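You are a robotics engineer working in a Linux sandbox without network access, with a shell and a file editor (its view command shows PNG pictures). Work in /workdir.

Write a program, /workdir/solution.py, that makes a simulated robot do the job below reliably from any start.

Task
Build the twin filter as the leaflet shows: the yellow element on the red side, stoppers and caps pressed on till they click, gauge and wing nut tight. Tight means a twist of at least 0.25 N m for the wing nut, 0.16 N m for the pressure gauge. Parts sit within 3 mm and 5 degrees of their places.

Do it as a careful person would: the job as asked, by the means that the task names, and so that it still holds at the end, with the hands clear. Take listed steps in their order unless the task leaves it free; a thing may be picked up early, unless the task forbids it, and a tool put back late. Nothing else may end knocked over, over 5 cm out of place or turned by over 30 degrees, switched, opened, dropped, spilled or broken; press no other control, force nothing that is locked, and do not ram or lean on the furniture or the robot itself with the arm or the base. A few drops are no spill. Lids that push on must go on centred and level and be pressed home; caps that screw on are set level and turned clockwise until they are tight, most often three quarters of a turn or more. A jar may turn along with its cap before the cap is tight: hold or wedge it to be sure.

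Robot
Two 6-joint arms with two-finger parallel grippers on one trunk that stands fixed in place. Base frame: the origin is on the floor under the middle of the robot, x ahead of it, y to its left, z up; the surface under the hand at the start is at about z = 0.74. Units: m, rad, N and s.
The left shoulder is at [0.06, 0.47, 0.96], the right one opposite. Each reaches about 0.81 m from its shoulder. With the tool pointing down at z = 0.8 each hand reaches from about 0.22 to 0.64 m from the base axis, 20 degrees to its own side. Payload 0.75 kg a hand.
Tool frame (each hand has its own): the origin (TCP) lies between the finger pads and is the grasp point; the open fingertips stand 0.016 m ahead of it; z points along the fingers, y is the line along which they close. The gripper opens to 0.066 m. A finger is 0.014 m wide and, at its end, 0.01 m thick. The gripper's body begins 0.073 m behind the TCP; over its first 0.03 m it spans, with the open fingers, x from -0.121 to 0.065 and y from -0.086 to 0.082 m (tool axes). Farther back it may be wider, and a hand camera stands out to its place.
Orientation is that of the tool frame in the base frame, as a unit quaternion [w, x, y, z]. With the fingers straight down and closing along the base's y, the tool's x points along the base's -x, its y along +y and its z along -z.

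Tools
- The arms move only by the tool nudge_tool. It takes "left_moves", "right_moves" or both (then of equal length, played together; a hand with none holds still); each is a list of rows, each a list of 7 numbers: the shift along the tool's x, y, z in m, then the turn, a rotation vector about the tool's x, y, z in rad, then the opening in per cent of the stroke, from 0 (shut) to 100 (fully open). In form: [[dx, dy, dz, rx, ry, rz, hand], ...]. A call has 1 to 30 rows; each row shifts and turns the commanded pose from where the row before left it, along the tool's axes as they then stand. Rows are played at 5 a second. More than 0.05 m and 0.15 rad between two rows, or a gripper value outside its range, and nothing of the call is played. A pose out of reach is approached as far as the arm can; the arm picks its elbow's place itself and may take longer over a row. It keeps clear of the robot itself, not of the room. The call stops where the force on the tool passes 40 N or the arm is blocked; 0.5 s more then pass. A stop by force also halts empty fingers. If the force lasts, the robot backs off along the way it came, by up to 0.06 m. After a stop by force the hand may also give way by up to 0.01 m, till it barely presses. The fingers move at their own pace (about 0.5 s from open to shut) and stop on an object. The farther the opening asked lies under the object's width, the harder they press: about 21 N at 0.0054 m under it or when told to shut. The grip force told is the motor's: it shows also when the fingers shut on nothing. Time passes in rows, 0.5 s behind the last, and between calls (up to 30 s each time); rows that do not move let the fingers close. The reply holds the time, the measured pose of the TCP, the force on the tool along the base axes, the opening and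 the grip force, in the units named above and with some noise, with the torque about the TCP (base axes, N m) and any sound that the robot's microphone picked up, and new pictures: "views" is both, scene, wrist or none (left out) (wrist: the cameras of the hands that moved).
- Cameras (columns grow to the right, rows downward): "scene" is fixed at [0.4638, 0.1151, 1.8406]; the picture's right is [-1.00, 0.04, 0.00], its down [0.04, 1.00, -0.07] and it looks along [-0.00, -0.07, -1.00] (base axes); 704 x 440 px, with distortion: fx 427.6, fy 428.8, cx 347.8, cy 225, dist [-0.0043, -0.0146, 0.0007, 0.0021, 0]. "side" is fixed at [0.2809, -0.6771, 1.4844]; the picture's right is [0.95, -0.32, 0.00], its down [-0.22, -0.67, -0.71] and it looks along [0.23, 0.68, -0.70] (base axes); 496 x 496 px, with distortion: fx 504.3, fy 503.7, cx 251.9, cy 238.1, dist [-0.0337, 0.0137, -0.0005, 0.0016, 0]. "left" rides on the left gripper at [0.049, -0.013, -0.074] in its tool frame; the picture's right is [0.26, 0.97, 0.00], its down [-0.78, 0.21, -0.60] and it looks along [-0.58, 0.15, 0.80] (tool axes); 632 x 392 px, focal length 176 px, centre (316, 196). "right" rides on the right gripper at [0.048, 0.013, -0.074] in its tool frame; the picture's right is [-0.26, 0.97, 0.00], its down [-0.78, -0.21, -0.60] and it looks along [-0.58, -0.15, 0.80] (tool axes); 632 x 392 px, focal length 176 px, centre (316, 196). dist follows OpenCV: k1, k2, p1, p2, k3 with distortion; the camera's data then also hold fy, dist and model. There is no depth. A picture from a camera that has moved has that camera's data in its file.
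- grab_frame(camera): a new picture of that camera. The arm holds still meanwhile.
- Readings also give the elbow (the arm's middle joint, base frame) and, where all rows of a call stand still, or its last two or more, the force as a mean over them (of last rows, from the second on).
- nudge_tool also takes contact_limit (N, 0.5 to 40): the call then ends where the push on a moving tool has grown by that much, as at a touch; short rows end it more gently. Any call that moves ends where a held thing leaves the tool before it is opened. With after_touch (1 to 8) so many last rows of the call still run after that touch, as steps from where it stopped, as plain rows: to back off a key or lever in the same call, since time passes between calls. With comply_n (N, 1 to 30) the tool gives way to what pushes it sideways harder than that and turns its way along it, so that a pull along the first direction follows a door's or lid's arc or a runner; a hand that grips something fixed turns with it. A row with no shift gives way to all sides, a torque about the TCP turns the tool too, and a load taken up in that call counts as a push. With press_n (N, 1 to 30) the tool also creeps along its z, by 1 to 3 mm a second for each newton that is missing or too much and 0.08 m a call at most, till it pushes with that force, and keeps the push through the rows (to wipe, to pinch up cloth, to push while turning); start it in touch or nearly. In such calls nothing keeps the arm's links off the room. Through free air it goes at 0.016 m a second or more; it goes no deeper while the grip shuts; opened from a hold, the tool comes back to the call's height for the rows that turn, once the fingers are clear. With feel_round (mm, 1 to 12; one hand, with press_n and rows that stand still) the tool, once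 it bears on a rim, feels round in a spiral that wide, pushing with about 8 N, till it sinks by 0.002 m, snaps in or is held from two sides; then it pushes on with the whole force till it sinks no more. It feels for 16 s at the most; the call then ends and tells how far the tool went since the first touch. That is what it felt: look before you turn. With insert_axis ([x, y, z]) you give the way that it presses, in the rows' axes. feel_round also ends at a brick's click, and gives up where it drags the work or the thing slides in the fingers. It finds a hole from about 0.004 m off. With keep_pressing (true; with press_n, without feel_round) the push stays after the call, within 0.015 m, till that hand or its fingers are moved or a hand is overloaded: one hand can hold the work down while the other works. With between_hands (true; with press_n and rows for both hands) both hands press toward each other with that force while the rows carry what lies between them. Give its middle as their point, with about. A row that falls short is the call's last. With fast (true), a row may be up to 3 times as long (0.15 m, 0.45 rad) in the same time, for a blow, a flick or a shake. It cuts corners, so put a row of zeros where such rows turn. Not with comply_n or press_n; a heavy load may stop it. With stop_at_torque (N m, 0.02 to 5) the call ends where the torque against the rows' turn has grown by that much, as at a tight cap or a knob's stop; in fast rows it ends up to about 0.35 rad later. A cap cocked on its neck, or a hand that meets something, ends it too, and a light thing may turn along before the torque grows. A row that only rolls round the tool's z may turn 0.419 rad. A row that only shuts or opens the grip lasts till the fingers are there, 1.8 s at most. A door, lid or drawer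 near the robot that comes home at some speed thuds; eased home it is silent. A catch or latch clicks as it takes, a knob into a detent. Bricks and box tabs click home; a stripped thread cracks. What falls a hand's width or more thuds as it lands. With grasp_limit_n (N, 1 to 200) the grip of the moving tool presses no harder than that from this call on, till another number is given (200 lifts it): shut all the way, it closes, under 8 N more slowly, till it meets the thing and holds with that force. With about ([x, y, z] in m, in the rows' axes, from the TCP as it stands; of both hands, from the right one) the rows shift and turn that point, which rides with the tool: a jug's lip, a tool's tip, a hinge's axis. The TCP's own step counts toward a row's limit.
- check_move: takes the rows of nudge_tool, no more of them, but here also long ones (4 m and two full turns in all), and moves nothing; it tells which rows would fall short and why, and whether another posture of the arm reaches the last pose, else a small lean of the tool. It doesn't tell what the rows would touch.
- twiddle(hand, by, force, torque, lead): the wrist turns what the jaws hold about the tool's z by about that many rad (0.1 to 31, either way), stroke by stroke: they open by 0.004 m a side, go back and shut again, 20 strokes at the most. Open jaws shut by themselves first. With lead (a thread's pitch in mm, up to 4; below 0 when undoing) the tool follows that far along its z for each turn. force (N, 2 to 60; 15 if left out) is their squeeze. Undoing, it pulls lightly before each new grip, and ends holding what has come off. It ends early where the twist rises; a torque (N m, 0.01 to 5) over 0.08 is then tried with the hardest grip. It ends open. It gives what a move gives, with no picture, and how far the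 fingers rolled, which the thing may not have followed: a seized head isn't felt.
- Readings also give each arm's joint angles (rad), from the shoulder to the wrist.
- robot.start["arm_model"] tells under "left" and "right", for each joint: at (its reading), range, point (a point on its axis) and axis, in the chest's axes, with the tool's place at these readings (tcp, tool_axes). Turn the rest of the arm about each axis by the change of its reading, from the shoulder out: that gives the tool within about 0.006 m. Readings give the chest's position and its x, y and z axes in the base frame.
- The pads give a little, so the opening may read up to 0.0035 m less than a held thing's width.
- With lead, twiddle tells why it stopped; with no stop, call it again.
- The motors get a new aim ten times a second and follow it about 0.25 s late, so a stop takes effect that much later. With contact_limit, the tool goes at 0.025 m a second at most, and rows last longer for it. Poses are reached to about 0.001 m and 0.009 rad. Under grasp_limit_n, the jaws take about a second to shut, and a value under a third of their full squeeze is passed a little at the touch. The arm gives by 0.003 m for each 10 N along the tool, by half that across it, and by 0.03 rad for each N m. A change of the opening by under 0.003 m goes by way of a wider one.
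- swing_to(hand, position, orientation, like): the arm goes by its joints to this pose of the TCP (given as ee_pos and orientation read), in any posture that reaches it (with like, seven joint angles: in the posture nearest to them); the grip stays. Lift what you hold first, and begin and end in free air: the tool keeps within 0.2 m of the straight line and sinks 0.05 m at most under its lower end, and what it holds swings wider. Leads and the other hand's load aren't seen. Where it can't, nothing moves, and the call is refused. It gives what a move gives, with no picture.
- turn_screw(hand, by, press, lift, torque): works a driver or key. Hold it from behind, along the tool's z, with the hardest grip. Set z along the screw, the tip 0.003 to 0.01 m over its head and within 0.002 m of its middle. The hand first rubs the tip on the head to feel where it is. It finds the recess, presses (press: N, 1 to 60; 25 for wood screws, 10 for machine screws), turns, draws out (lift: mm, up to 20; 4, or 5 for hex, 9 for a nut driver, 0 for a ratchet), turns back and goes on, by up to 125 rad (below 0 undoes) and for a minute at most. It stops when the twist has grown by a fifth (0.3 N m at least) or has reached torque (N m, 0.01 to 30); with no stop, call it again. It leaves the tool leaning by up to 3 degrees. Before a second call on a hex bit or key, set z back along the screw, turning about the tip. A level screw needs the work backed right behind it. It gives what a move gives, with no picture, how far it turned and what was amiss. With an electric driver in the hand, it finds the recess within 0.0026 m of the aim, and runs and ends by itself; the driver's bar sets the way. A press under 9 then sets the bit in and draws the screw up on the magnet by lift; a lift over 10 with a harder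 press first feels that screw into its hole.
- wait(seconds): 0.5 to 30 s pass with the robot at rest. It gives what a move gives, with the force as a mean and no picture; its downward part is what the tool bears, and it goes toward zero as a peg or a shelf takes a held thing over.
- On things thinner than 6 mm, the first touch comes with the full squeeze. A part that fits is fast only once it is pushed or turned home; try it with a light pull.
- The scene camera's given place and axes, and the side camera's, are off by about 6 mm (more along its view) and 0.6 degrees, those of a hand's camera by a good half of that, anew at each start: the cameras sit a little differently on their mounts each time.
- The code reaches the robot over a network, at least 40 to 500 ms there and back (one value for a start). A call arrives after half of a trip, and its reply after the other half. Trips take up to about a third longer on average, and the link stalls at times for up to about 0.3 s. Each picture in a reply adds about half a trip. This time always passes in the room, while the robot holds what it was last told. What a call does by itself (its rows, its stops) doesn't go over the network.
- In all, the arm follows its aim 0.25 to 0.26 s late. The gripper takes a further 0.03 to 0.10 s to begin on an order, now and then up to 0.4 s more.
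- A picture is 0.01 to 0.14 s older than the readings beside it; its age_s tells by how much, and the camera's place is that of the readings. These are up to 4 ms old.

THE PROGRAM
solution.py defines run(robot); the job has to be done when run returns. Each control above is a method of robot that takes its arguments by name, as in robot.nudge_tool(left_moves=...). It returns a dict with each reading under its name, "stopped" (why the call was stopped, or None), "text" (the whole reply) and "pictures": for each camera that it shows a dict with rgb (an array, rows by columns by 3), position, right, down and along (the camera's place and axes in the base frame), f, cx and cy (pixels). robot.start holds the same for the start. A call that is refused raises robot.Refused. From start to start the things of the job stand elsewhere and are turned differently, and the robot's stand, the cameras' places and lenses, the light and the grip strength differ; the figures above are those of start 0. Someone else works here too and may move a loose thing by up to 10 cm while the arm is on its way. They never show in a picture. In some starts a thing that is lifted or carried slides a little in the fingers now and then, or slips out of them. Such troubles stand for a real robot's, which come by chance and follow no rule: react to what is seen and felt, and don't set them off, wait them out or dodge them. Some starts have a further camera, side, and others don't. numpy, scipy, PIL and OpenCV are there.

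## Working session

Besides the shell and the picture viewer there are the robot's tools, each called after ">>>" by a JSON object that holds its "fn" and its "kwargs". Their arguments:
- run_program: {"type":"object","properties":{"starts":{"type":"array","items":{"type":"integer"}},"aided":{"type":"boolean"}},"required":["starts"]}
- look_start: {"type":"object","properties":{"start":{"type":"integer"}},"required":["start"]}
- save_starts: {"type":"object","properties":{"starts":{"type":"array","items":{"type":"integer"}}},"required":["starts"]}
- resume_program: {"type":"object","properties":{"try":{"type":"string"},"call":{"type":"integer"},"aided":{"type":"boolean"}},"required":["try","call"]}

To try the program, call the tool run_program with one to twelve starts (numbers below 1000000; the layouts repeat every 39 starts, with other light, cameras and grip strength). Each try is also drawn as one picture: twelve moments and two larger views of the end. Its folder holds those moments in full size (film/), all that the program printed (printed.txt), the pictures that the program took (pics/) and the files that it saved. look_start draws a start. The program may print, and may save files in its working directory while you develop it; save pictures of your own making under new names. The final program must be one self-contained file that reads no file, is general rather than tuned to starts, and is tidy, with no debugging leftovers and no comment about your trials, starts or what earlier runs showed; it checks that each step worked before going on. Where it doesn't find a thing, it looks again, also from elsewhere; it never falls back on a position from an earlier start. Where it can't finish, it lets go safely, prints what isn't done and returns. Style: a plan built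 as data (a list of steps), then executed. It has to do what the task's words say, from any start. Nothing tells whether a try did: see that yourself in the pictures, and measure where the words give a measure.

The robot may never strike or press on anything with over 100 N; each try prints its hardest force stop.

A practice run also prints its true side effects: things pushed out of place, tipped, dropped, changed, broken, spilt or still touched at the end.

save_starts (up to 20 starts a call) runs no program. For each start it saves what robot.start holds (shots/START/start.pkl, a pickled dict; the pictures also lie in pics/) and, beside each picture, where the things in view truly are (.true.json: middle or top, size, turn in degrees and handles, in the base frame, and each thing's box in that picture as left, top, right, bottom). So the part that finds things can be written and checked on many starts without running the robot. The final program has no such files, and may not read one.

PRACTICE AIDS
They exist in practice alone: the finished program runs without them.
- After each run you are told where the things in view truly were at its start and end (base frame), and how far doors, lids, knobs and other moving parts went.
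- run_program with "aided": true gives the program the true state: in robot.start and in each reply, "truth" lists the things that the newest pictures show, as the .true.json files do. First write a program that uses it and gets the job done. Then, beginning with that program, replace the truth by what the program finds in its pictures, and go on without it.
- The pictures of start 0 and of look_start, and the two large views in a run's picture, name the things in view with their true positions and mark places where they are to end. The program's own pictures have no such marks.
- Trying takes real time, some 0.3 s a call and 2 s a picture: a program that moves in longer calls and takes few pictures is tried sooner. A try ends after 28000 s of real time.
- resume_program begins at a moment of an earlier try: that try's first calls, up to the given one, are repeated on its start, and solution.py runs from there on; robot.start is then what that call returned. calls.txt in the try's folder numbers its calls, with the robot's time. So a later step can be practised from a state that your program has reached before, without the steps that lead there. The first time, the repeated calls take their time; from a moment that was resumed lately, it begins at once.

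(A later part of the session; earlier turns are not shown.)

```bash
cd /workdir; cat src/ee_finding.py src/i_cell.py
```

```text
from e_parts import *  #dev


# ---------------------------------------------------------------- finding loose parts

MAT = (125, 150, 128)
PALETTE = {
    "black": [(35, 37, 32), (58, 61, 55), (76, 80, 72), (82, 70, 52)],
    "grey": [(100, 99, 92), (122, 120, 112), (150, 148, 142), (185, 183, 182), (215, 212, 212), (248, 244, 244)],
    "green": [(35, 86, 46), (58, 116, 70), (81, 145, 94), (100, 165, 111), (116, 185, 128)],
    "red": [(98, 34, 27), (162, 65, 55), (232, 100, 92)],
    "blue": [(25, 40, 85), (45, 70, 135), (55, 70, 166), (100, 142, 225)],
    "yellow": [(75, 58, 17), (112, 85, 25), (160, 125, 42), (205, 175, 85), (246, 224, 115)],
    "wood": [(115, 88, 55), (168, 133, 90), (205, 165, 115), (235, 198, 143)],
    "mat": [(70, 86, 72), (100, 121, 102), MAT, (152, 176, 152)],
}
VOXEL, LAYERS, HALO = 4 * MM, 30, 9 * MM
SPOTS = np.moveaxis(np.mgrid[0.16:0.82:VOXEL, -0.72:0.72:VOXEL, TABLE:TABLE + 1], 0, -1)[:, :, 0]


def gap_to(bodies, points):
    """How far the points are from the nearest of the bodies."""
    flat = np.reshape(points, (-1, 3))
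    gaps = [shape.distance(apply(inverse(pose), flat)) for shape, pose in bodies]
    return np.min(gaps + [np.ones(len(flat))], 0).reshape(np.shape(points)[:-1])


def floor_under(bodies, spots):
    """The height of what a part would stand on at each spot of the table: the table, a board or the base."""
    return TABLE + np.max([top * (gap_to(bodies, spots + UP * (top - 3 * MM)) < 0) for top in (BOARD_TOP, BLOCK_TOP)], 0)


def resting(kind, slant, yaw):
    """The part's pose as it lies tilted by slant on the plane z = 0, its middle over the origin."""
    axes = rot_z(yaw) @ turns(0, slant)
    sink = (kind.shape.points @ axes[2]).min() - 0.7 * MM if slant else 0.0
    return frame((*-(axes @ kind.shape.middle)[:2], -sink), axes)


@lru_cache(None)
def rest_poses(kind):
    """All the ways in which a part may lie, each with its outline from above (x, y, z in voxels and
    direction) and the voxels of a halo round it."""
    shape, entries = kind.shape, []
    step = min(30 * DEG, max(10 * DEG, 0.01 / shape.reach))
    for slant in kind.rests:
        turn = (step if kind.round else math.pi) if slant % 180 == 0 or kind is YOKE else 2 * math.pi
        for yaw in np.arange(0, turn, step):
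            pose = resting(kind, slant * DEG, yaw)
            eye = apply(inverse(pose), (1e-3, 0, 0.15 + shape.reach))
            points, tangents = shape.edges(eye)
            seen = np.flatnonzero(~shape.hides(points, eye) & (np.abs(tangents @ pose[2, :3]) < 0.8))
            seen = seen[np.linspace(0, len(seen) - 1, 29).astype(int)]
            outline, along = apply(pose, points[seen]), tangents[seen] @ pose[:3, :3].T
            bins = np.round(np.arctan2(along[:, 0], -along[:, 1]) / math.pi * 8).astype(int) % 8
            halo = outline + 1.3 * HALO * turns(2, np.arange(len(outline)) * 2.4)[:, :, 0]
            halo = halo[~shape.hides(apply(inverse(pose), halo * (1, 1, 0)), apply(inverse(pose), UP * 3), HALO / 2)]
            entries.append((pose, np.c_[np.round(outline / VOXEL).astype(int), bins], np.round(halo / VOXEL).astype(int)))
    return entries


def pixel_clues(picture, covers):
    """For each pixel: its likeness to each paint, its edge as if that lay level (cosine and sine of
    twice the angle) and a 1; all weighted by how well it shows the table, which the covers hide."""
    coarse = np.moveaxis(np.mgrid[1.5:picture.width:4, 1.5:picture.height:4], 0, -1).swapaxes(0, 1)
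    ground, eye = picture.on_level(coarse.reshape(-1, 2), TABLE), picture.pose[:3, 3]
    distance = np.linalg.norm(ground - eye, axis=1)
    weight = (picture.focal[0] * 2.5 * MM / distance).clip(0, 1) ** 2 * ((eye[2] - TABLE) / distance) ** 2
    for shape, pose in picture.screens + covers:
        weight[shape.hides(apply(inverse(pose), ground), apply(inverse(pose), eye), 3 * MM)] = 0
    on_mat = (weight > 0) & (np.abs(ground[:, :2] - (0.45, 0)) < (0.22, 0.6)).all(1)
    colours = picture.rgb[coarse[..., 1].astype(int), coarse[..., 0].astype(int)].reshape(-1, 3)[on_mat].astype(float)
    greener = colours[:, 1] / (colours[:, 0] + 20)
    balance = (MAT / np.median(colours[greener >= np.median(greener)], 0)).astype(np.float32)
    scale = np.array([0.06, 0.25, 0.25], np.float32)
    tones = (to_tones(cv2.GaussianBlur(picture.rgb, (0, 0), 0.5) * balance) * scale).reshape(-1, 3).T
    fits = np.array([(shades @ tones - (shades ** 2).sum(1)[:, None] / 2).max(0)
                     for shades in (to_tones(shades) * scale for shades in PALETTE.values())])
    shares = np.exp(fits - fits.max(0))
    clues = [cv2.dilate(share, np.ones((3, 3))) for share in (shares / shares.sum(0)).reshape(-1, *picture.rgb.shape[:2])]
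    strength, angle = picture.edges()
    rows, columns = np.indices(angle.shape, np.float32)
    cos, sin = np.cos(angle), np.sin(angle)
    planes = np.dstack([cos, sin, ((picture.centre[0] - columns) * cos + (picture.centre[1] - rows) * sin) / picture.focal[0]])
    level = 2 * np.arctan2(planes @ picture.pose[1, :3], planes @ picture.pose[0, :3])
    clues += [3 * cv2.GaussianBlur(strength * wave(level), (0, 0), 1.0) for wave in (np.cos, np.sin)]
    weight = cv2.resize(weight.reshape(coarse.shape[:2]), angle.shape[::-1])
    return [(clue * weight).astype(np.float32) for clue in clues + [1]]


def clue_volumes(pictures, covers, floor):
    """What the pictures agree on in the voxels over the floor: a volume for each paint and two for edges."""
    steps = np.round((floor - TABLE) / VOXEL).astype(int)
    totals = [np.zeros((LAYERS + steps.max(), *floor.shape), np.float32) for _ in range(len(PALETTE) + 3)]
    for picture in pictures:
        lens = np.vstack([np.c_[np.diag(picture.focal), picture.centre], UP]) @ picture.pose[:3, :3].T
        for clue, volume in zip(pixel_clues(picture, covers), totals):
            for index, layer in enumerate(volume):
                corner = SPOTS[0, 0] + UP * index * VOXEL - picture.pose[:3, 3]
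                layer += cv2.warpPerspective(clue, lens @ np.c_[(0, VOXEL, 0), (VOXEL, 0, 0), corner], floor.shape[::-1],
                                             flags=cv2.INTER_NEAREST | cv2.WARP_INVERSE_MAP)
    layers, weight = steps + np.arange(LAYERS)[:, None, None], totals.pop() + 0.15
    return {name: np.take_along_axis(totals.pop(0) / weight, layers, 0) for name in [*PALETTE, "cos", "sin"]}


def table_top(volumes):
    """Which spots lie on the table: those within the outline of the mat."""
    _, labels, stats, _ = cv2.connectedComponentsWithStats((volumes["mat"][0] > 0.6).astype(np.uint8))
    patches = 1 + np.flatnonzero(stats[1:, cv2.CC_STAT_AREA] > 400)
    hull = cv2.convexHull(np.argwhere(np.isin(labels, patches))[:, ::-1].astype(np.int32))
    return cv2.fillConvexPoly(np.zeros(labels.shape, np.uint8), hull, 1)


def rest_scores(kind, volumes):
    """For each rest pose and each spot, how well the part's edges and paint fit there."""
    rim, (rows, columns) = math.ceil((kind.shape.reach + 2 * HALO) / VOXEL), SPOTS.shape[:2]
    paint = sum(volumes[name] for name in kind.paints.split()).clip(0, 1)
    paint, cos, sin = (np.pad(volume, ((0, 0), (rim, rim), (rim, rim))) for volume in (paint, volumes["cos"], volumes["sin"]))

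    def window(volume, x, y, z):
        return volume[min(max(z, 0), LAYERS - 1), rim + x:, rim + y:][:rows, :columns]

    scores = []
    for _, outline, halo in rest_poses(kind):
        edges = sum(window(cos, x, y, z) * math.cos(way * math.pi / 4) + window(sin, x, y, z) * math.sin(way * math.pi / 4)
                    for x, y, z, way in outline) / len(outline)
        colour = (sum(window(paint, *voxel[:3]) for voxel in outline) / len(outline)
                  - 0.5 * sum(window(paint, *voxel) for voxel in halo) / len(halo))
        scores.append(edges.clip(0) * colour.clip(0))
    return np.sqrt(scores)


def rest_doubt(kind, pose, uneven):
    """How far a part may be from a rest pose; on uneven ground it may lean."""
    yaw = 0.1 if kind.round and math.sin(tilt(pose)) < 0.1 else 8
    return spread((3, 3, 5), (10, 10, yaw)) if uneven else spread((3, 3, 1), (1.5, 1.5, yaw))


def fit_resting(kind, views, poses, uneven):
    """The best fit of a part that lies in about one of these poses."""
    shifts, starts = np.c_[np.mgrid[-6:7:2, -6:7:2].reshape(2, -1).T * MM, np.zeros((49, 4))], []
    for pose in poses:
        probes = edge_probes(views, kind.shape, pose, 200)
        if probes:
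            scores = rate_twists(probes, pose, shifts, 1)[0]
            starts.append((scores.max(), nudged(pose, shifts[scores.argmax()])))
    starts = [pose for _, pose in sorted(starts, key=lambda start: -start[0])[:3]]
    fits = [refine(views, kind.shape, pose, pose, rest_doubt(kind, pose, False)) for pose in starts]
    if uneven and fits:
        pose = max(fits, key=Fit.merit).pose
        fits.append(locate(views, kind.shape, shifted(pose, UP * 2 * MM), rest_doubt(kind, pose, True), 2))
    return max(fits, key=lambda fit: fit.merit() * (1 + 0.25 * fit.pose[2, 2]), default=None)


def upended(shape, pose):
    """The pose of a body turned end for end in the same place."""
    return pose @ frame(2 * shape.middle * UP, turns(0, math.pi))


def foot_down(views, pose):
    """An element's pose, turned end for end if that puts its black foot where the pictures show it."""
    vote = 0.0
    for view in views:
        for sign, radius, z in ((-1, 12, 0.4), (-1, 16.8, 3), (1, 12, 75), (1, 16.8, 72.6)):
            points = np.array(circle(radius, z)) * MM
            points = apply(pose, points[~ELEMENT_SHAPE.hides(points, apply(inverse(pose), view.pose[:3, 3]))])
            column, row = np.round(view.project(points[view.in_sight(points)])).astype(int).T
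            vote += sign * (view.tones[row, column, 0] - 165).sum()
    return pose if vote >= 0 else upended(ELEMENT_SHAPE, pose)


def as_part(kind, views, fit):
    """The part that a fit shows. A yoke on its edge is a kind of its own till it is pushed over."""
    part = Part(kind, fit.pose, fit.cov + spread(1, 0.3))
    if kind.shape is ELEMENT_SHAPE:
        part.pose = foot_down(views, fit.pose)
    if kind is YOKE and abs(fit.pose[2, 2]) < 0.55:
        axes = fit.pose[:3, :3] @ turns(0, -math.copysign(math.pi / 2, fit.pose[2, 1]))
        part.kind, part.pose = EDGEWISE_YOKE, frame(part.middle - axes @ EDGEWISE_YOKE.shape.middle, axes)
    return part


def overlap(one, other):
    """Whether two parts would have to lie in each other."""
    cores = [0.85 * apply(part.pose, part.kind.shape.points) + 0.15 * part.middle for part in (one, other)]
    return any((gap_to([(part.kind.shape, part.pose)], core) < 0).mean() > 0.08 for part, core in zip((other, one), cores))


def find_parts(pictures, kinds, fixed, covers, allowed):
    """Likely parts of these kinds as (merit, part), the likeliest first, and the spots of the table top.

    fixed are the bodies that parts may lie on; where the covers are in view, nothing is looked for.
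    """
    floor, found = floor_under(fixed, SPOTS), []
    volumes = clue_volumes(pictures, covers, floor)
    table = table_top(volumes)
    for kind in kinds:
        scores = rest_scores(kind, volumes)
        best = scores.max(0) * allowed * cv2.dilate(table, np.ones((3, 3)))
        least = max(0.25, 0.6 * best.max())
        for _ in range(kind.count + 2):
            if best.max() < least:
                break
            spot = SPOTS[np.unravel_index(best.argmax(), best.shape)]
            away = np.linalg.norm(SPOTS - spot, axis=2)
            best[away < max(0.025, 0.8 * kind.shape.reach)] = 0
            near = scores[:, away < 0.014]
            places = np.c_[SPOTS[away < 0.014, :2], floor[away < 0.014]][near.argmax(1)]
            ways = [way for way in np.argsort(-near.max(1))[:8] if near[way].max() > 0.65 * near.max()]
            poses = [shifted(rest_poses(kind)[way][0], places[way]) for way in ways]
            views = [picture.among(fixed + covers, kind.shape, poses[0]) for picture in pictures]
            fit = fit_resting(kind, views, poses, gap_to(fixed, spot + UP * 4 * MM) < kind.shape.reach)
            if fit:
                found.append((fit.score + near.max() / 2, as_part(kind, views, fit)))
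    return sorted(found, key=lambda entry: -entry[0]), table > 0
from h_grasps import *  #dev


# ---------------------------------------------------------------- the work place

PARKED = np.array([0.6, -0.6, 1.9, 0, 1.75, 0])
CLUTTER = Shape(slabs=[(box(150, 900, -900, 900), 700, 935)], pitch=300)
LOOSE_THINGS = Shape(slabs=[(box(150, 900, -900, 900), 700, 865)], pitch=300)


def upright(pose):
    return frame((*pose[:2, 3], TABLE), rot_z(heading(pose[:3, 0])))


def turned_cov(pose, cov):
    """A twist covariance given along the pose's axes, along the base axes."""
    axes = np.kron(np.eye(2), pose[:3, :3])
    return axes @ cov @ axes.T


class Cell:
    """What the robot knows of its work place, and the moves and looks that keep it up to date."""

    def __init__(self, robot):
        self.robot = robot
        self.arms = [Arm(robot, side) for side in SIDES]
        self.rng = np.random.default_rng(0)
        self.base = self.calibration = self.scene = None
        self.fixtures, self.parts, self.table = [], [], np.zeros(SPOTS.shape[:2], bool)

    def other(self, arm):
        return self.arms[1 - self.arms.index(arm)]

    def bodies(self, skip=()):
        parts = [part for part in self.parts if part not in skip and all(part is not arm.part for arm in self.arms)]
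        return [(BASE, self.base)] + self.fixtures + [(part.kind.shape, part.pose) for part in parts]

    def space(self, arm, skip=(), extra=(), alone=False):
        """The arm's free space without some parts or with extra bodies; alone, with the other arm parked."""
        other = self.other(arm)
        joints = self.parked(other) if alone else other.joints
        return Space(arm, other.linkage.links(joints[None]), self.bodies(skip) + list(extra))

    def move_base(self, pose):
        self.base = upright(pose)
        for part in self.parts:
            if part.step:
                part.pose = self.base @ part.on_base

    def see_base(self, arm, picture):
        """Fits the base in a picture of this hand and takes that as its place; gives the fit's pose."""
        doubt, views = self.calibration.doubt(arm), self.views([picture], BASE, self.base)
        for slack, tries in ((spread((2, 2, 0.3), (0.1, 0.1, 0.8)), 600), (spread((10, 10, 0.5), (0.2, 0.2, 6)), 5000)):
            fit = locate(views, BASE, self.base, doubt + slack, tries=tries)
            self.robot.say('  base %.2f %d' % (fit.score, fit.count), tw(offset(self.base, fit.pose)))  #dev
            if fit.score > 0.42:
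                self.move_base(fit.pose)
                return fit.pose
        raise Lost("the base is not where it was")

    def grounded(self, part):
        """The part's pose, raised in the likeliest way where it lies in what it stands on."""
        points = apply(part.pose, part.kind.shape.points)
        floor = floor_under([(BASE, self.base)] + self.fixtures[1:], points * (1, 1, 0) + UP * TABLE).min()
        return nudged(part.pose, part.cov[2] / part.cov[2, 2] * np.clip(floor - points[:, 2].min(), 0, 5 * MM))

    def go(self, arm, joints, close=Space.FAR):
        space, load = self.space(arm), load_balls(arm.part.kind, arm.held) if arm.part else None
        space.close = close
        arm.follow(space.route(joints, max(arm.opening, arm.jaws), load))

    def parked(self, arm):
        return PARKED * (-arm.signs[0], 1, 1, 1, 1, 1)

    def park(self, arm):
        if np.abs(arm.joints - self.parked(arm)).max() > 0.1:
            self.go(arm, self.parked(arm))

    def look(self, arm):
        """A picture from the hand's camera, placed by the calibration."""
        arm.stay(views="wrist")
        picture = Picture(arm.reply["pictures"][arm.side])
        picture.pose = arm.pose @ arm.mount
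        picture.screens = [(finger_shape(round(arm.opening * 500)), arm.pose)]
        return picture

    def look_down(self):
        """A picture from the scene camera, placed by the survey once that is done."""
        picture = Picture(self.robot.grab_frame(camera="scene")["pictures"]["scene"])
        picture.pose = picture.pose if self.scene is None else self.scene
        return picture

    def views(self, pictures, shape, pose):
        """The pictures, screened by what is known to be in the way of this body."""
        held = [(arm.part.kind.shape, arm.pose @ arm.held) for arm in self.arms if arm.part]
        return [picture.among(self.bodies() + held, shape, pose) for picture in pictures]

    def calibrate(self, arm, count=8):
        """Shows the base to the hand's camera in the postures that teach the most."""
        calibration, rng, base = self.calibration, np.random.default_rng(0), self.base
        origins = np.c_[base[:2, 3] + rng.uniform(-0.3, 0.3, (1500, 2)), rng.uniform(0.97, 1.06, 1500)]
        azimuths, rolls = rng.uniform(-math.pi, math.pi, (2, 1500))
        stands = arm.solve(frames(origins, pointing(azimuths, rng.uniform(0, 55 * DEG, 1500)) @ turns(2, rolls)))
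        stands = stands[(arm.room(stands) > 0.1) & (np.abs(stands[:, 3]) < 1.3)]
        stands = stands[self.space(arm).clearance(stands, STROKE) > 0.02]
        marks = apply(base, np.array([(x, y, 25) for x in (-100, 0, 100) for y in (-50, 50)]) * MM)
        stands = [joints for joints in stands if self.sees(arm, joints, marks).sum() >= len(marks) - 1]
        taken = 0
        for attempt in range(min(2 * count, len(stands))):
            merits = [calibration.gain(arm, joints) - 0.6 * np.abs(joints - arm.joints).max() for joints in stands]
            self.go(arm, stands.pop(int(np.argmax(merits))))
            picture = self.look(arm)
            cov = 1.5 * calibration.doubt(arm) + spread(2, 0.4)
            fit = locate([picture], BASE, calibration.base, cov, tries=4000 if taken < 3 else 800)
            fit = refine([picture], BASE, fit.pose, fit.pose, spread(20, 5), (0.9, 0.6))
            self.robot.say(arm.side, 'cal score %.2f %d' % (fit.score, fit.count), tw(offset(calibration.base, fit.pose)))  #dev
            if fit.score > 0.42:
                calibration.add(arm, fit)
                taken += 1
            if taken == count:
                return
        raise Trouble(f"the {arm.side} hand's camera does not see the base well enough")

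    @staticmethod
    def sees(arm, joints, points):
        """Which of the points the hand's camera would see past its open fingers."""
        local = apply(inverse(arm.linkage.forward(joints)), points)
        seen = apply(inverse(arm.mount), local)
        inside = (np.abs(seen[:, :2]) < (1.5, 0.95) * seen[:, 2:]).all(1) & (seen[:, 2] > 0.05)
        return inside & ~finger_shape(33).hides(local, arm.mount[:3, 3])

    def overview(self, count=3):
        """Pictures of the whole table from both hands, each time from other places."""
        rng, pictures = self.rng, []
        spots = np.mgrid[0.2:0.76:0.05, -0.65:0.66:0.05, TABLE:TABLE + 1].reshape(3, -1).T
        spots = spots[BASE.distance(apply(inverse(self.base), spots)) > 0.01]
        known = np.full(len(spots), 0.1)
        for arm in self.arms:
            origins = rng.uniform((0.25, -0.1, 0.9), (0.62, 0.6, 1.02), (1200, 3)) * (1, -arm.signs[0], 1)
            azimuths, rolls = rng.uniform(-math.pi, math.pi, (2, 1200))
            stands = arm.solve(frames(origins, pointing(azimuths, rng.uniform(0, 55 * DEG, 1200)) @ turns(2, rolls)))
            stands = stands[(arm.room(stands) > 0.1) & (np.abs(stands[:, 3]) < 1.3)]
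            space = self.space(arm, extra=[(LOOSE_THINGS, np.eye(4))])
            stands = stands[space.clearance(stands, STROKE) > 0.025]
            cameras = arm.linkage.forward(stands) @ arm.mount
            rays = spots - cameras[:, None, :3, 3]
            depths = (rays * cameras[:, None, :3, 2]).sum(2).clip(0.05)
            details = (0.25 / depths) ** 2 * (rays[..., 2] / np.linalg.norm(rays, axis=2)) ** 2
            details = details.clip(0, 1.5) * [self.sees(arm, joints, spots) for joints in stands]
            for _ in range(count):
                merits = np.log(known + details).mean(1) - 0.015 * np.abs(stands - arm.joints).max(1)
                best = int(np.argmax(merits))
                known, details[best] = known + details[best], 0
                arm.jaws = STROKE
                arm.follow(space.route(stands[best], STROKE))
                pictures.append(self.look(arm))
            arm.follow(space.route(self.parked(arm), STROKE))
        return pictures

    def loose(self):
        return [part for part in self.parts if part.step is None]

    def missing(self):
        return [kind for kind in KINDS if self.lacks(kind)]

    def lacks(self, kind):
        return sum(part.kind.name == kind.name for part in self.parts) < kind.count

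    def gone(self, pictures, part):
        """Whether the pictures show the part's place well, and the part is not there."""
        shape = part.kind.shape
        fit = refine(self.views(pictures, shape, part.pose), shape, part.pose, part.pose, spread(2.5, (1, 1, 1.5)))
        self.robot.gone(part, fit)  #dev
        return fit.score < 0.33 and fit.count > 0.3 * len(shape.points)

    def check(self, picture, parts):
        """Raises Lost where the picture shows that one of these parts has left its place."""
        for part in parts:
            if not part.doubted and self.gone([picture], part):
                part.doubted = True
                raise Lost(f"the {part.kind.name} seems to have moved")

    def search(self, pictures, least, on_base=False):
        """Adds the missing parts that the pictures show with at least that merit, beside or on the base."""
        if not self.missing():
            return
        base, low = (BASE, self.base), SPOTS + UP * 4 * MM
        covers = [body for body in self.bodies() if body[0] not in BOARDS + (BASE,) * on_base]
        allowed = gap_to([base], low) < 0.02 if on_base else gap_to([base, self.fixtures[0]], low) > 5 * MM
        found, table = find_parts(pictures, self.missing(), [base] + self.fixtures[1:], covers, allowed)
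        self.table |= table
        for merit, part in found:
            take = merit > least and self.lacks(part.kind) and not any(overlap(part, known) for known in self.parts)
            self.robot.found(merit, part, take, least)  #dev
            if take:
                part.pose = self.grounded(part)
                self.parts.append(part)

    def sort_out(self, pictures):
        """Keeps the parts that the pictures still show in their places and looks for the others."""
        gone = [part for part in self.parts if self.gone(pictures, part)]
        self.parts = [part for part in self.parts if part not in gone]
        self.search(pictures, 0.9)
        self.search(pictures, 0.7)
        for part in gone:
            if part.step and self.lacks(part.kind):
                self.parts.append(part)
        self.search(pictures, 0.8, on_base=True)
        self.search(pictures, 0.58)

    def take_stock(self):
        """Finds the base and all parts anew; both arms start and end parked."""
        picture = self.look_down()
        fit = locate(self.views([picture], BASE, self.base), BASE, self.base, spread((5, 5, 1), (0.1, 0.1, 3)))
        self.robot.say('  scene base %.2f' % fit.score, tw(offset(self.base, fit.pose)))  #dev
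        if fit.score < 0.42:
            x, y = self.base[:2, 3]
            fit = max(fit, scan(picture, BASE, (x - 0.13, x + 0.13, y - 0.13, y + 0.13)), key=Fit.merit)
        self.move_base(fit.pose)
        self.robot.tag('overview')  #dev
        pictures = self.overview()
        self.robot.tag('scene2')  #dev
        self.sort_out(pictures + [self.look_down()])
        self.robot.stock()  #dev

    def survey(self):
        """Finds the base and the fixtures from above and calibrates both arms on the base."""
        for arm in self.arms:
            arm.follow(Space.between(arm.joints, self.parked(arm), 0.04))
        picture = self.look_down()
        seen = scan(picture, BASE, (0.24, 0.66, -0.36, 0.36)).pose
        facing = (-120 * DEG, -60 * DEG)
        fixtures = [(shape, scan(picture, shape, area, facing, 4).pose) for shape, area in (
            (LEAFLET, (0.54, 0.88, -0.3, 0.3)), (BOARDS[0], (0.24, 0.56, 0.08, 0.48)), (BOARDS[1], (0.24, 0.56, -0.48, -0.08)))]
        self.base = upright(seen)
        self.fixtures = [(LEAFLET, upright(fixtures[0][1])), (CLUTTER, np.eye(4))]
        self.calibration = Calibration(self.arms, self.base)
        for arm in self.arms:
            self.calibrate(arm)
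            self.park(arm)
        self.base = self.calibration.base
        self.scene = self.base @ inverse(seen) @ picture.pose
        self.fixtures = [(shape, upright(self.base @ inverse(seen) @ pose)) for shape, pose in fixtures]
```

```bash
cd /workdir; cat src/h_grasps.py src/k_planning.py src/f_space.py
```

```text
from g_calibration import *  #dev


# ---------------------------------------------------------------- choosing grasps

PAD = np.array([3.7, 0.0, 10.6]) * MM
TIP_CORNERS = np.array([[-4.2, 0, 5.2], [4.8, 0, 5.2]]) * MM
LEANS = np.arange(-180, 180, 10) * DEG
AZIMUTHS = np.arange(0, 360, 15) * DEG
GAPE = 13 * MM


@lru_cache(None)
def grasp_table(kind):
    """Tool poses in the part's frame, by grip, lean and azimuth, and each grip's width and cost."""
    table = []
    for grip in kind.grips:
        azimuths = AZIMUTHS if kind.round else grip.azimuth + np.array([0, math.pi])
        axes = pointing(azimuths, LEANS[:, None])
        below = (-axes[..., 2, :] @ TIP_CORNERS.T).max(-1).clip(4.2 * MM)
        pads = turns(2, azimuths)[..., 0] * grip.along * MM + (grip.tips * MM + below)[..., None] * UP
        table.append(frames(pads - axes @ PAD, axes))
    return np.array(table)


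@lru_cache(None)
def approach_table(kind):
    """The grasp table, with the hand tipped sideways for the grips that ask for it."""
    table = []
    for grip, tools in zip(kind.grips, grasp_table(kind)):
        axes = tools[..., :3, :3]
        tipping = Rotation.from_rotvec(np.cross(UP, axes[..., 1]).reshape(-1, 3) * grip.cant).as_matrix()
        tipped = tipping.reshape(axes.shape) @ axes
        table.append(frames(tools[..., :3, 3] + (axes - tipped) @ PAD, tipped))
    return np.array(table)


def levelled(kind, pose):
    """The same resting part, right way up if it is reversible, its y level if it is round."""
    if kind.reversible and pose[2, 2] < 0:
        pose = upended(kind.shape, pose)
    if kind.round and tilt(pose) > 1 * DEG:
        pose = pose @ frame(axes=rot_z(heading(pose[2, :2])))
    return pose


def load_balls(kind, held):
    """A held part as balls in the tool frame."""
    points = kind.shape.points[::max(1, len(kind.shape.points) // 50)]
    return np.c_[apply(held, points), np.full(len(points), 3 * MM)]


def rate_stands(space, tools, opening, rises, berth=1.2):
    """What it costs to have the tool at each pose and at these heights over it.

    Poses out of reach or in collision cost infinitely much; tight or awkward ones cost more.
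    """
    arm, shape = space.arm, tools.shape[:-2]
    tools, costs = tools.reshape(-1, 4, 4), np.full(int(np.prod(shape)), np.inf)
    poses = np.repeat(tools[None], len(rises) + 1, 0)
    poses[1:, :, 2, 3] += np.array(rises)[:, None]
    joints = arm.solve(poses)
    room = arm.room(joints).min(0)
    good = np.flatnonzero((room > 0) & (tools[:, 2, 2] < 0.05) & (np.abs(np.diff(joints, axis=0)).max((0, 2)) < 1))
    if len(good):
        good = good[space.clearance(joints[0, good], opening) > -0.2 * MM]
    if len(good):
        gaps = space.clearance(joints[1:, good].reshape(-1, 6), opening).reshape(len(rises), -1).min(0)
        end = joints[0, good]
        awkward = (0.6 * np.arccos(-tools[good, 2, 2]) + 0.25 * end[:, 3] ** 2 + 0.03 * end[:, 5] ** 2
                   + 1.5 * np.exp(-room[good] / 0.12) + 1.5 * np.exp(-(end[:, 4] - JOINT_LOW[4]) / 0.2))
        costs[good] = np.where(gaps > berth * MM, awkward + 8 * np.exp(-gaps / (2.2 * MM)), np.inf)
    return costs.reshape(shape)


def gape(grip):
    return min(STROKE, grip.width * MM + GAPE)


def rate_picks(space, kind, pose):
    """The cost of each grasp of the table on a part that rests at this pose."""
    costs = []
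    for grip, tools in zip(kind.grips, approach_table(kind)):
        top = (kind.height - grip.tips + 20) * MM
        costs.append(grip.cost + rate_stands(space, pose @ tools, gape(grip), (5 * MM, top / 2, top)))
    return np.array(costs)


def rate_placings(space, kind, seat, hand_in_part, width, mouth, slack=2 * MM, berth=1.2):
    """Tool poses that hold a part on its seat, by how it is turned about its own axis, and their costs."""
    spins = AZIMUTHS if kind.round or (kind is NUT and tilt(seat) < 0.3) else np.array([0, math.pi])
    tools = seat @ frames(np.zeros(3), turns(2, spins)) @ hand_in_part[..., None, :, :]
    top = mouth + 12 * MM
    raised = frames(tools[..., :3, 3] + UP * slack, tools[..., :3, :3])
    rises = np.linspace(5 * MM, top, math.ceil(top / 0.03) + 1)
    return tools, rate_stands(space, raised, min(STROKE, width + 8 * MM), rises, berth)


def rate_fittings(space, step, base, hand_in_part, width, slack=2 * MM):
    """The placings of a step and their costs; for screwing it counts how far the tool can turn from them."""
    seat, mouth = base @ step.seat, step.mouths[0] * MM
    tools, costs = rate_placings(space, step.kind, seat, hand_in_part, width, mouth, slack, step.berth)
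    return tools, costs + (1.2 * (math.pi - stroke_runs(space.arm, tools, costs)) if step.way == "screw" else 0.0)


def stroke_runs(arm, tools, costs):
    """For each spin, how far the tool can go on clockwise from there, half a turn at most."""
    joints = arm.solve(tools)
    linked = np.isfinite(costs + np.roll(costs, 1, -1)) & (np.abs(joints - np.roll(joints, 1, -2)).max(-1) < 0.6)
    steps = np.array([np.roll(linked, step, -1) for step in range(len(AZIMUTHS) // 2)])
    return np.cumprod(steps, 0).sum(0) * AZIMUTHS[1]
from j_handling import *  #dev


# ---------------------------------------------------------------- choosing the next move

DETOUR, DEAD_END = 5.0, 40.0


@dataclass
class Move:
    """Take a part with one arm, by the grasps wanted; then fit it or, given a place, set it down there."""
    cost: float
    arm: Arm = None
    part: Part = None
    wanted: np.ndarray = None
    place: np.ndarray = None


def cheapest(moves):
    return min([Move(np.inf), *moves], key=lambda move: move.cost)


class Planner:
    """Finds the next move towards a step: fit the part, or first shift it or what is in its way."""

    def __init__(self, cell):
        self.cell = cell

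    def picks(self, arm, kind, pose, skip=()):
        """What each grip and lean costs on a part that rests at this pose; one that another lies on has none."""
        space = self.cell.space(arm, skip, [(kind.shape, pose)], alone=True)
        others = [(part.kind.shape, part.pose) for part in self.cell.loose() if part not in skip]
        pinned = gap_to(others, apply(pose, kind.shape.points) + UP * 6 * MM).min() < -3 * MM
        return rate_picks(space, kind, levelled(kind, pose)).min(-1) + (np.inf if pinned else 0.0)

    def fittings(self, arm, step, skip):
        """What each grip and lean costs when the part is fitted."""
        space = self.cell.space(arm, skip, alone=True)
        return np.array([rate_fittings(space, step, self.cell.base, tools[:, 0], grip.width * MM)[1].min(-1)
                         for grip, tools in zip(step.kind.grips, grasp_table(step.kind))])

    def free_places(self, part, slant, arms, shunned=None, skip=()):
        """Poses at which the part could rest on the table, each with a cost for lack of room.

        Roomy ones that are near to all these arms tend to come first.
        """
        cell, shape, bodies = self.cell, part.kind.shape, self.cell.bodies([part, *skip])
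        inland = cv2.distanceTransform(np.pad(cell.table.astype(np.uint8), 1), cv2.DIST_L2, 5)[1:-1, 1:-1] * VOXEL
        room = np.minimum(inland, gap_to(bodies, SPOTS + UP * 4 * MM))
        far = np.max([np.linalg.norm(SPOTS - arm.linkage.shoulder, axis=2) for arm in arms], 0)
        ranks = (far - 0.6).clip(0) / 0.04 + 3 * np.exp(-room / 0.05) + cell.rng.uniform(0, 1.5, room.shape)
        usable = (room > 0.02) & (np.abs(SPOTS[..., :2] - (0.42, 0)) < (0.22, 0.56)).all(2)
        if shunned is not None:
            usable &= np.linalg.norm(SPOTS[..., :2] - shunned[:2], axis=2) > 0.17
        spots = SPOTS[usable][np.argsort(ranks[usable])]
        while len(spots):
            spot, spots = spots[0], spots[np.linalg.norm(spots - spots[0], axis=1) > 0.012]
            place = shifted(resting(part.kind, slant * DEG, cell.rng.uniform(0, 2 * math.pi)), spot)
            points = apply(place, shape.points[::5])
            row, column = np.round((points - SPOTS[0, 0])[:, :2] / VOXEL).astype(int).clip(0, np.subtract(room.shape, 1)).T
            gap = min(gap_to(bodies, points).min(), inland[row, column].min() - 5 * MM)
            if gap > 7 * MM:
                yield place, 3 * math.exp(-gap / 0.04) + 4 * math.exp(-gap / 0.008)

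    def relay(self, step, part, tries, shunned=None, skip=()):
        """Setting the part down, as upright as can be, at a place from where it is easier to fit."""
        arms, kind, skip = self.cell.arms, part.kind, [part, *skip]
        picks = [self.picks(arm, kind, part.pose, skip) for arm in arms]
        if not np.isfinite(picks).any():
            return Move(np.inf)
        fittings, best = [self.fittings(arm, step, skip) for arm in arms], Move(np.inf)
        nearer = arms[np.min(picks, (1, 2)).argmin()]
        for slant in [rest for rest in kind.rests if rest == 0 or rest * DEG < tilt(levelled(kind, part.pose)) - 0.5]:
            pairs = zip(*(self.free_places(part, slant, near, shunned, skip) for near in (arms, [nearer])))
            for index, (place, crowding) in enumerate(chain.from_iterable(pairs)):
                if index == tries or (index >= 16 and best.cost < DEAD_END):
                    break
                there = [self.picks(arm, kind, place, skip) for arm in arms]
                later = crowding + min(np.add(there, fittings).min(), DEAD_END)
                best = cheapest([best] + [Move((pick + wanted).min() + later, arm, part, wanted, place)
                                          for arm, pick, wanted in zip(arms, picks, there)])
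            if np.isfinite(best.cost):
                break
        return best

    def aside(self, part, point):
        """Shifting a part away from the point."""
        return self.relay(next(step for step in reversed(PLAN) if step.kind is part.kind), part, 30, point)

    def make_room(self, point, own, is_clear):
        """Shifting one of the fewest parts near the point, own aside, without which is_clear holds."""
        near = [part for part in self.cell.loose() if part is not own and part.kind in KINDS]
        near.sort(key=lambda part: norm(part.middle - point))
        for size in (1, 2, 3):
            for group in filter(is_clear, combinations(near[:9 - size], size)):
                for move in (self.aside(part, point) for part in group):
                    if np.isfinite(move.cost):
                        return move
        return Move(np.inf)

    def next_move(self, step):
        arms = self.cell.arms
        parts = [part for part in self.cell.loose() if part.kind.name == step.kind.name]
        if not parts:
            return self.uncovering(step.kind)
        if parts[0].kind is EDGEWISE_YOKE:
            best = cheapest(Move(self.picks(arm, EDGEWISE_YOKE, parts[0].pose, parts).min(), arm, parts[0]) for arm in arms)
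            return best if np.isfinite(best.cost) else self.freeing(parts[0])
        moves = [Move(0.0, arm, part, self.fittings(arm, step, [part])) for part in parts for arm in arms]
        if not any(np.isfinite(move.wanted).any() for move in moves):
            return self.make_room((self.cell.base @ step.seat)[:3, 3], None,
                                  lambda skip: any(np.isfinite(self.fittings(arm, step, skip)).any() for arm in arms))
        for move in moves:
            move.cost = (self.picks(move.arm, step.kind, move.part.pose, [move.part]) + move.wanted).min()
        best = cheapest(moves)
        if best.cost > min(move.wanted.min() for move in moves) + DETOUR + 3:
            detour = cheapest(self.relay(step, part, 20 if np.isfinite(best.cost) else 80) for part in parts)
            best = detour if detour.cost + DETOUR < best.cost else best
        for part in parts:
            if best.cost > DEAD_END:
                clearing = self.opening_relay(step, part) if self.within_reach(part) else self.freeing(part)
                best = clearing if np.isfinite(clearing.cost) else best
        return best

    def within_reach(self, part, skip=()):
        return any(np.isfinite(self.picks(arm, part.kind, part.pose, (part, *skip))).any() for arm in self.cell.arms)

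    def freeing(self, part):
        """Shifting what keeps both hands from a part."""
        return self.make_room(part.middle, part, lambda skip: self.within_reach(part, skip))

    def opening_relay(self, step, part):
        """Shifting what is in the way of the relay that would be best on a clear table."""
        ideal, arms = self.relay(step, part, 40, skip=self.cell.loose()), self.cell.arms

        def is_clear(skip):
            there = {arm: self.picks(arm, part.kind, ideal.place, (part, *skip)) for arm in arms}
            return (np.isfinite(there[ideal.arm] + self.picks(ideal.arm, part.kind, part.pose, (part, *skip))).any()
                    and any(np.isfinite(there[arm] + self.fittings(arm, step, (part, *skip))).any() for arm in arms))

        return self.make_room(ideal.place[:3, 3], part, is_clear) if ideal.cost < DEAD_END else Move(np.inf)

    def uncovering(self, kind):
        """Shifting the yoke where it lies aslant, as a part that is not in sight may be under it."""
        for part in self.cell.loose():
            if part.kind is YOKE and tilt(levelled(YOKE, part.pose)) > 3 * DEG:
                return self.aside(part, part.middle)
        raise Lost(f"no {kind.name} is in sight")
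from ee_finding import *  #dev


# ---------------------------------------------------------------- free space

PLATFORM = Shape(slabs=[(box(-400, 185, -610, 610), 770, 834)], pitch=200)
FINGER_BALLS = ((13.8, 2.0, 2.2, 1.5, 6.5), (9, 3.1, 2.8, 0, 7.2), (4, 4.4, 3.5, -1, 7.6), (-2, 5.9, 4.4, -2, 8),
                (-9, 7.5, 5.5, -3.5, 8.5), (-18, 9.7, 7.2, -5.5, 9), (-29, 12.4, 9, -8, 10), (-41, 15, 11, -11, 17),
                (-52, 15.5, 12, -12, 19), (-64, 16, 13, -11, 11))
JOINT_SWEEP = np.array([0.6, 0.6, 0.5, 0.25, 0.3, 0.2])


@lru_cache(None)
def hand_balls(side, opening_mm):
    """The hand as balls (x, y, z, radius) in the tool frame, those of the fingers first."""
    balls = [(x, sign * (opening_mm / 2 + y), z, radius) for z, y, radius, x0, x1 in FINGER_BALLS
             for x in np.linspace(x0, x1, 3) for sign in (-1, 1)]
    balls += [(x, y, -90, 21) for x in (-7, 7) for y in range(-72, 73, 24)]
    balls += [(x, y, -88, 21) for x in (-16, 16) for y in (-14, 14)]
    lens = -13 if side == "left" else 13
    balls += [(53, lens, -82, 21), (35, lens, -92, 18), (-50, 0, -117, 24), (-93, 0, -125, 40)]
    balls += [(-3, 0, -122, 37), (0, 0, -160, 37), (0, 0, -200, 40)]
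    return np.array(balls, float) * MM


def to_segment(points, start, end):
    """Distances of points (n, m, 3) from segments (n, 3)."""
    way, apart = (end - start)[:, None], points - start[:, None]
    share = ((apart * way).sum(2) / (way * way).sum(2)).clip(0, 1)
    return np.linalg.norm(apart - share[..., None] * way, axis=2)


class Space:
    """What the arm has to keep clear of: the table, the robot itself and the given bodies.

    other holds the links of the other arm; near the ends of a route no more than the gap close is asked for.
    """

    FAR = 0.04

    def __init__(self, arm, other, bodies):
        self.arm, self.other, self.close = arm, other, self.FAR
        self.bodies = [(shape, inverse(pose), apply(pose, shape.middle)) for shape, pose in bodies]
        self.bodies.append((PLATFORM, np.eye(4), PLATFORM.middle))

    def clearance(self, joints, opening, load=None):
        """The least gap for each joint vector; load is what the hand holds, as balls in the tool frame."""
        balls = hand_balls(self.arm.side, round(opening / MM))
        balls = balls if load is None else np.vstack([load, balls])
        elbow, wrist, tool, _ = self.arm.linkage.links(joints)
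        shoulder = np.broadcast_to(self.arm.linkage.shoulder, elbow.shape)
        hand = balls[:, :3] @ tool[:, :3, :3].transpose(0, 2, 1) + tool[:, None, :3, 3]
        outer, sizes = hand[:, :-3], balls[:-3, 3]
        limbs = ((elbow, wrist, 0.022), (shoulder, elbow, 0.04), (shoulder - UP * 0.12, shoulder, 0.075))
        gaps = 3 * np.min([(to_segment(outer, start, end) - sizes - radius).min(1) for start, end, radius in limbs], 0)
        forearm = wrist[:, None] + np.linspace(0.15, 1, 6)[:, None] * (elbow - wrist)[:, None]
        points, radii = np.concatenate([hand, forearm], 1), np.r_[balls[:, 3], [0.042] * 6]
        for start, end, radius in ((self.other[0], self.other[1], 0.06), (self.other[1], self.other[2][:, :3, 3], 0.14)):
            gaps = np.minimum(gaps, (to_segment(points[:, -13:], start, end) - radii[-13:] - radius).min(1))
        each = (points[..., 2] - TABLE - radii).clip(None, self.FAR).ravel()
        flat, radii = points.reshape(-1, 3), np.tile(radii, len(points))
        squares = (flat * flat).sum(1)
        for shape, back, middle in self.bodies:
            near = np.flatnonzero(squares - 2 * flat @ middle + middle @ middle < (shape.reach + radii + each) ** 2)
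            if len(near):
                each[near] = np.minimum(each[near], shape.distance(apply(back, flat[near])) - radii[near])
        return np.minimum(gaps, each.reshape(len(points), -1).min(1))

    @staticmethod
    def between(start, end, pitch):
        """Joint waypoints after start up to end, about pitch apart at the hand."""
        count = math.ceil(max(norm((end - start) * JOINT_SWEEP) / pitch, 1e-6))
        return start + (end - start) * np.arange(1, count + 1)[:, None] / count

    def passable(self, path, ends, opening, load, margin):
        """Whether the path keeps the margin; near its ends it may come as close as these do."""
        tools = self.arm.linkage.forward(np.vstack([ends, path]))[:, :3, 3]
        away = np.linalg.norm(tools[2:, None] - tools[:2], axis=2)
        at_ends = (self.clearance(ends, opening, load) - 1.5 * MM).clip(None, self.close)
        needed = (at_ends + away * margin / 0.12).min(1).clip(None, margin)
        return all((self.clearance(path[part], opening, load) >= needed[part]).all()
                   for part in (slice(None, None, 4), slice(None)))

    def route(self, goal, opening, load=None):
        """Joint waypoints from where the arm stands to the goal, round whatever is in the way."""
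        start, rng = self.arm.joints, np.random.default_rng(0)
        ends = np.array([start, goal])
        line = self.arm.line(self.arm.linkage.forward(goal))
        smooth = np.abs(np.diff(np.vstack([start, line, goal]), axis=0)).max() < 0.25
        if smooth and self.arm.room(line).min() > -0.03 and self.passable(line, ends, opening, load, 0.022):
            return line[::-3][::-1]
        stops = []
        for pose in self.arm.linkage.forward(ends):
            ways = [UP * 0.04, UP * 0.1, UP * 0.18, -0.05 * pose[:3, 2], UP * 0.05 - 0.1 * pose[:3, 2]]
            ways += list(UP * 0.1 + rng.normal(size=(6, 3)) * 0.05)
            stops += [self.arm.solve(shifted(pose, way)) for way in ways]
        for share in np.tile((0.0, 0.5, 1.0), 8):
            stops.append(start + share * (goal - start) - (0, rng.uniform(0, 0.9), 0, 0, 0, 0)
                         + rng.normal(size=6) * (0.1, 0.05, 0.3, 0.2, 0.3, 0.3))
        stops = np.array(stops)
        stops = stops[self.arm.room(stops) > 0]
        gaps = self.clearance(stops, opening, load)
        for margin in (0.022, 0.012, 0.005):
            path = self.search(np.vstack([ends, stops[gaps > margin / 2]]), opening, load, margin)
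            if path is not None:
                return path
        raise Trouble(f"the {self.arm.side} arm finds no free way")

    def search(self, stops, opening, load, margin):
        """The shortest chain of stops from the first to the second that keeps the margin."""
        costs, checked = np.linalg.norm((stops[:, None] - stops) * JOINT_SWEEP, axis=2) + 0.05, set()
        for _ in range(80):
            total, towards_goal = dijkstra(costs, indices=1, return_predecessors=True)
            if not np.isfinite(total[0]):
                break
            order = [0]
            while order[-1] != 1:
                order.append(towards_goal[order[-1]])
            legs = list(zip(order, order[1:]))
            for a, b in [leg for leg in legs if leg not in checked]:
                if not self.passable(self.between(stops[a], stops[b], 0.012), stops[:2], opening, load, margin):
                    costs[a, b] = costs[b, a] = np.inf
                    break
                checked.add((a, b))
            else:
                return np.vstack([self.between(stops[a], stops[b], 0.04) for a, b in legs])
        return None
```

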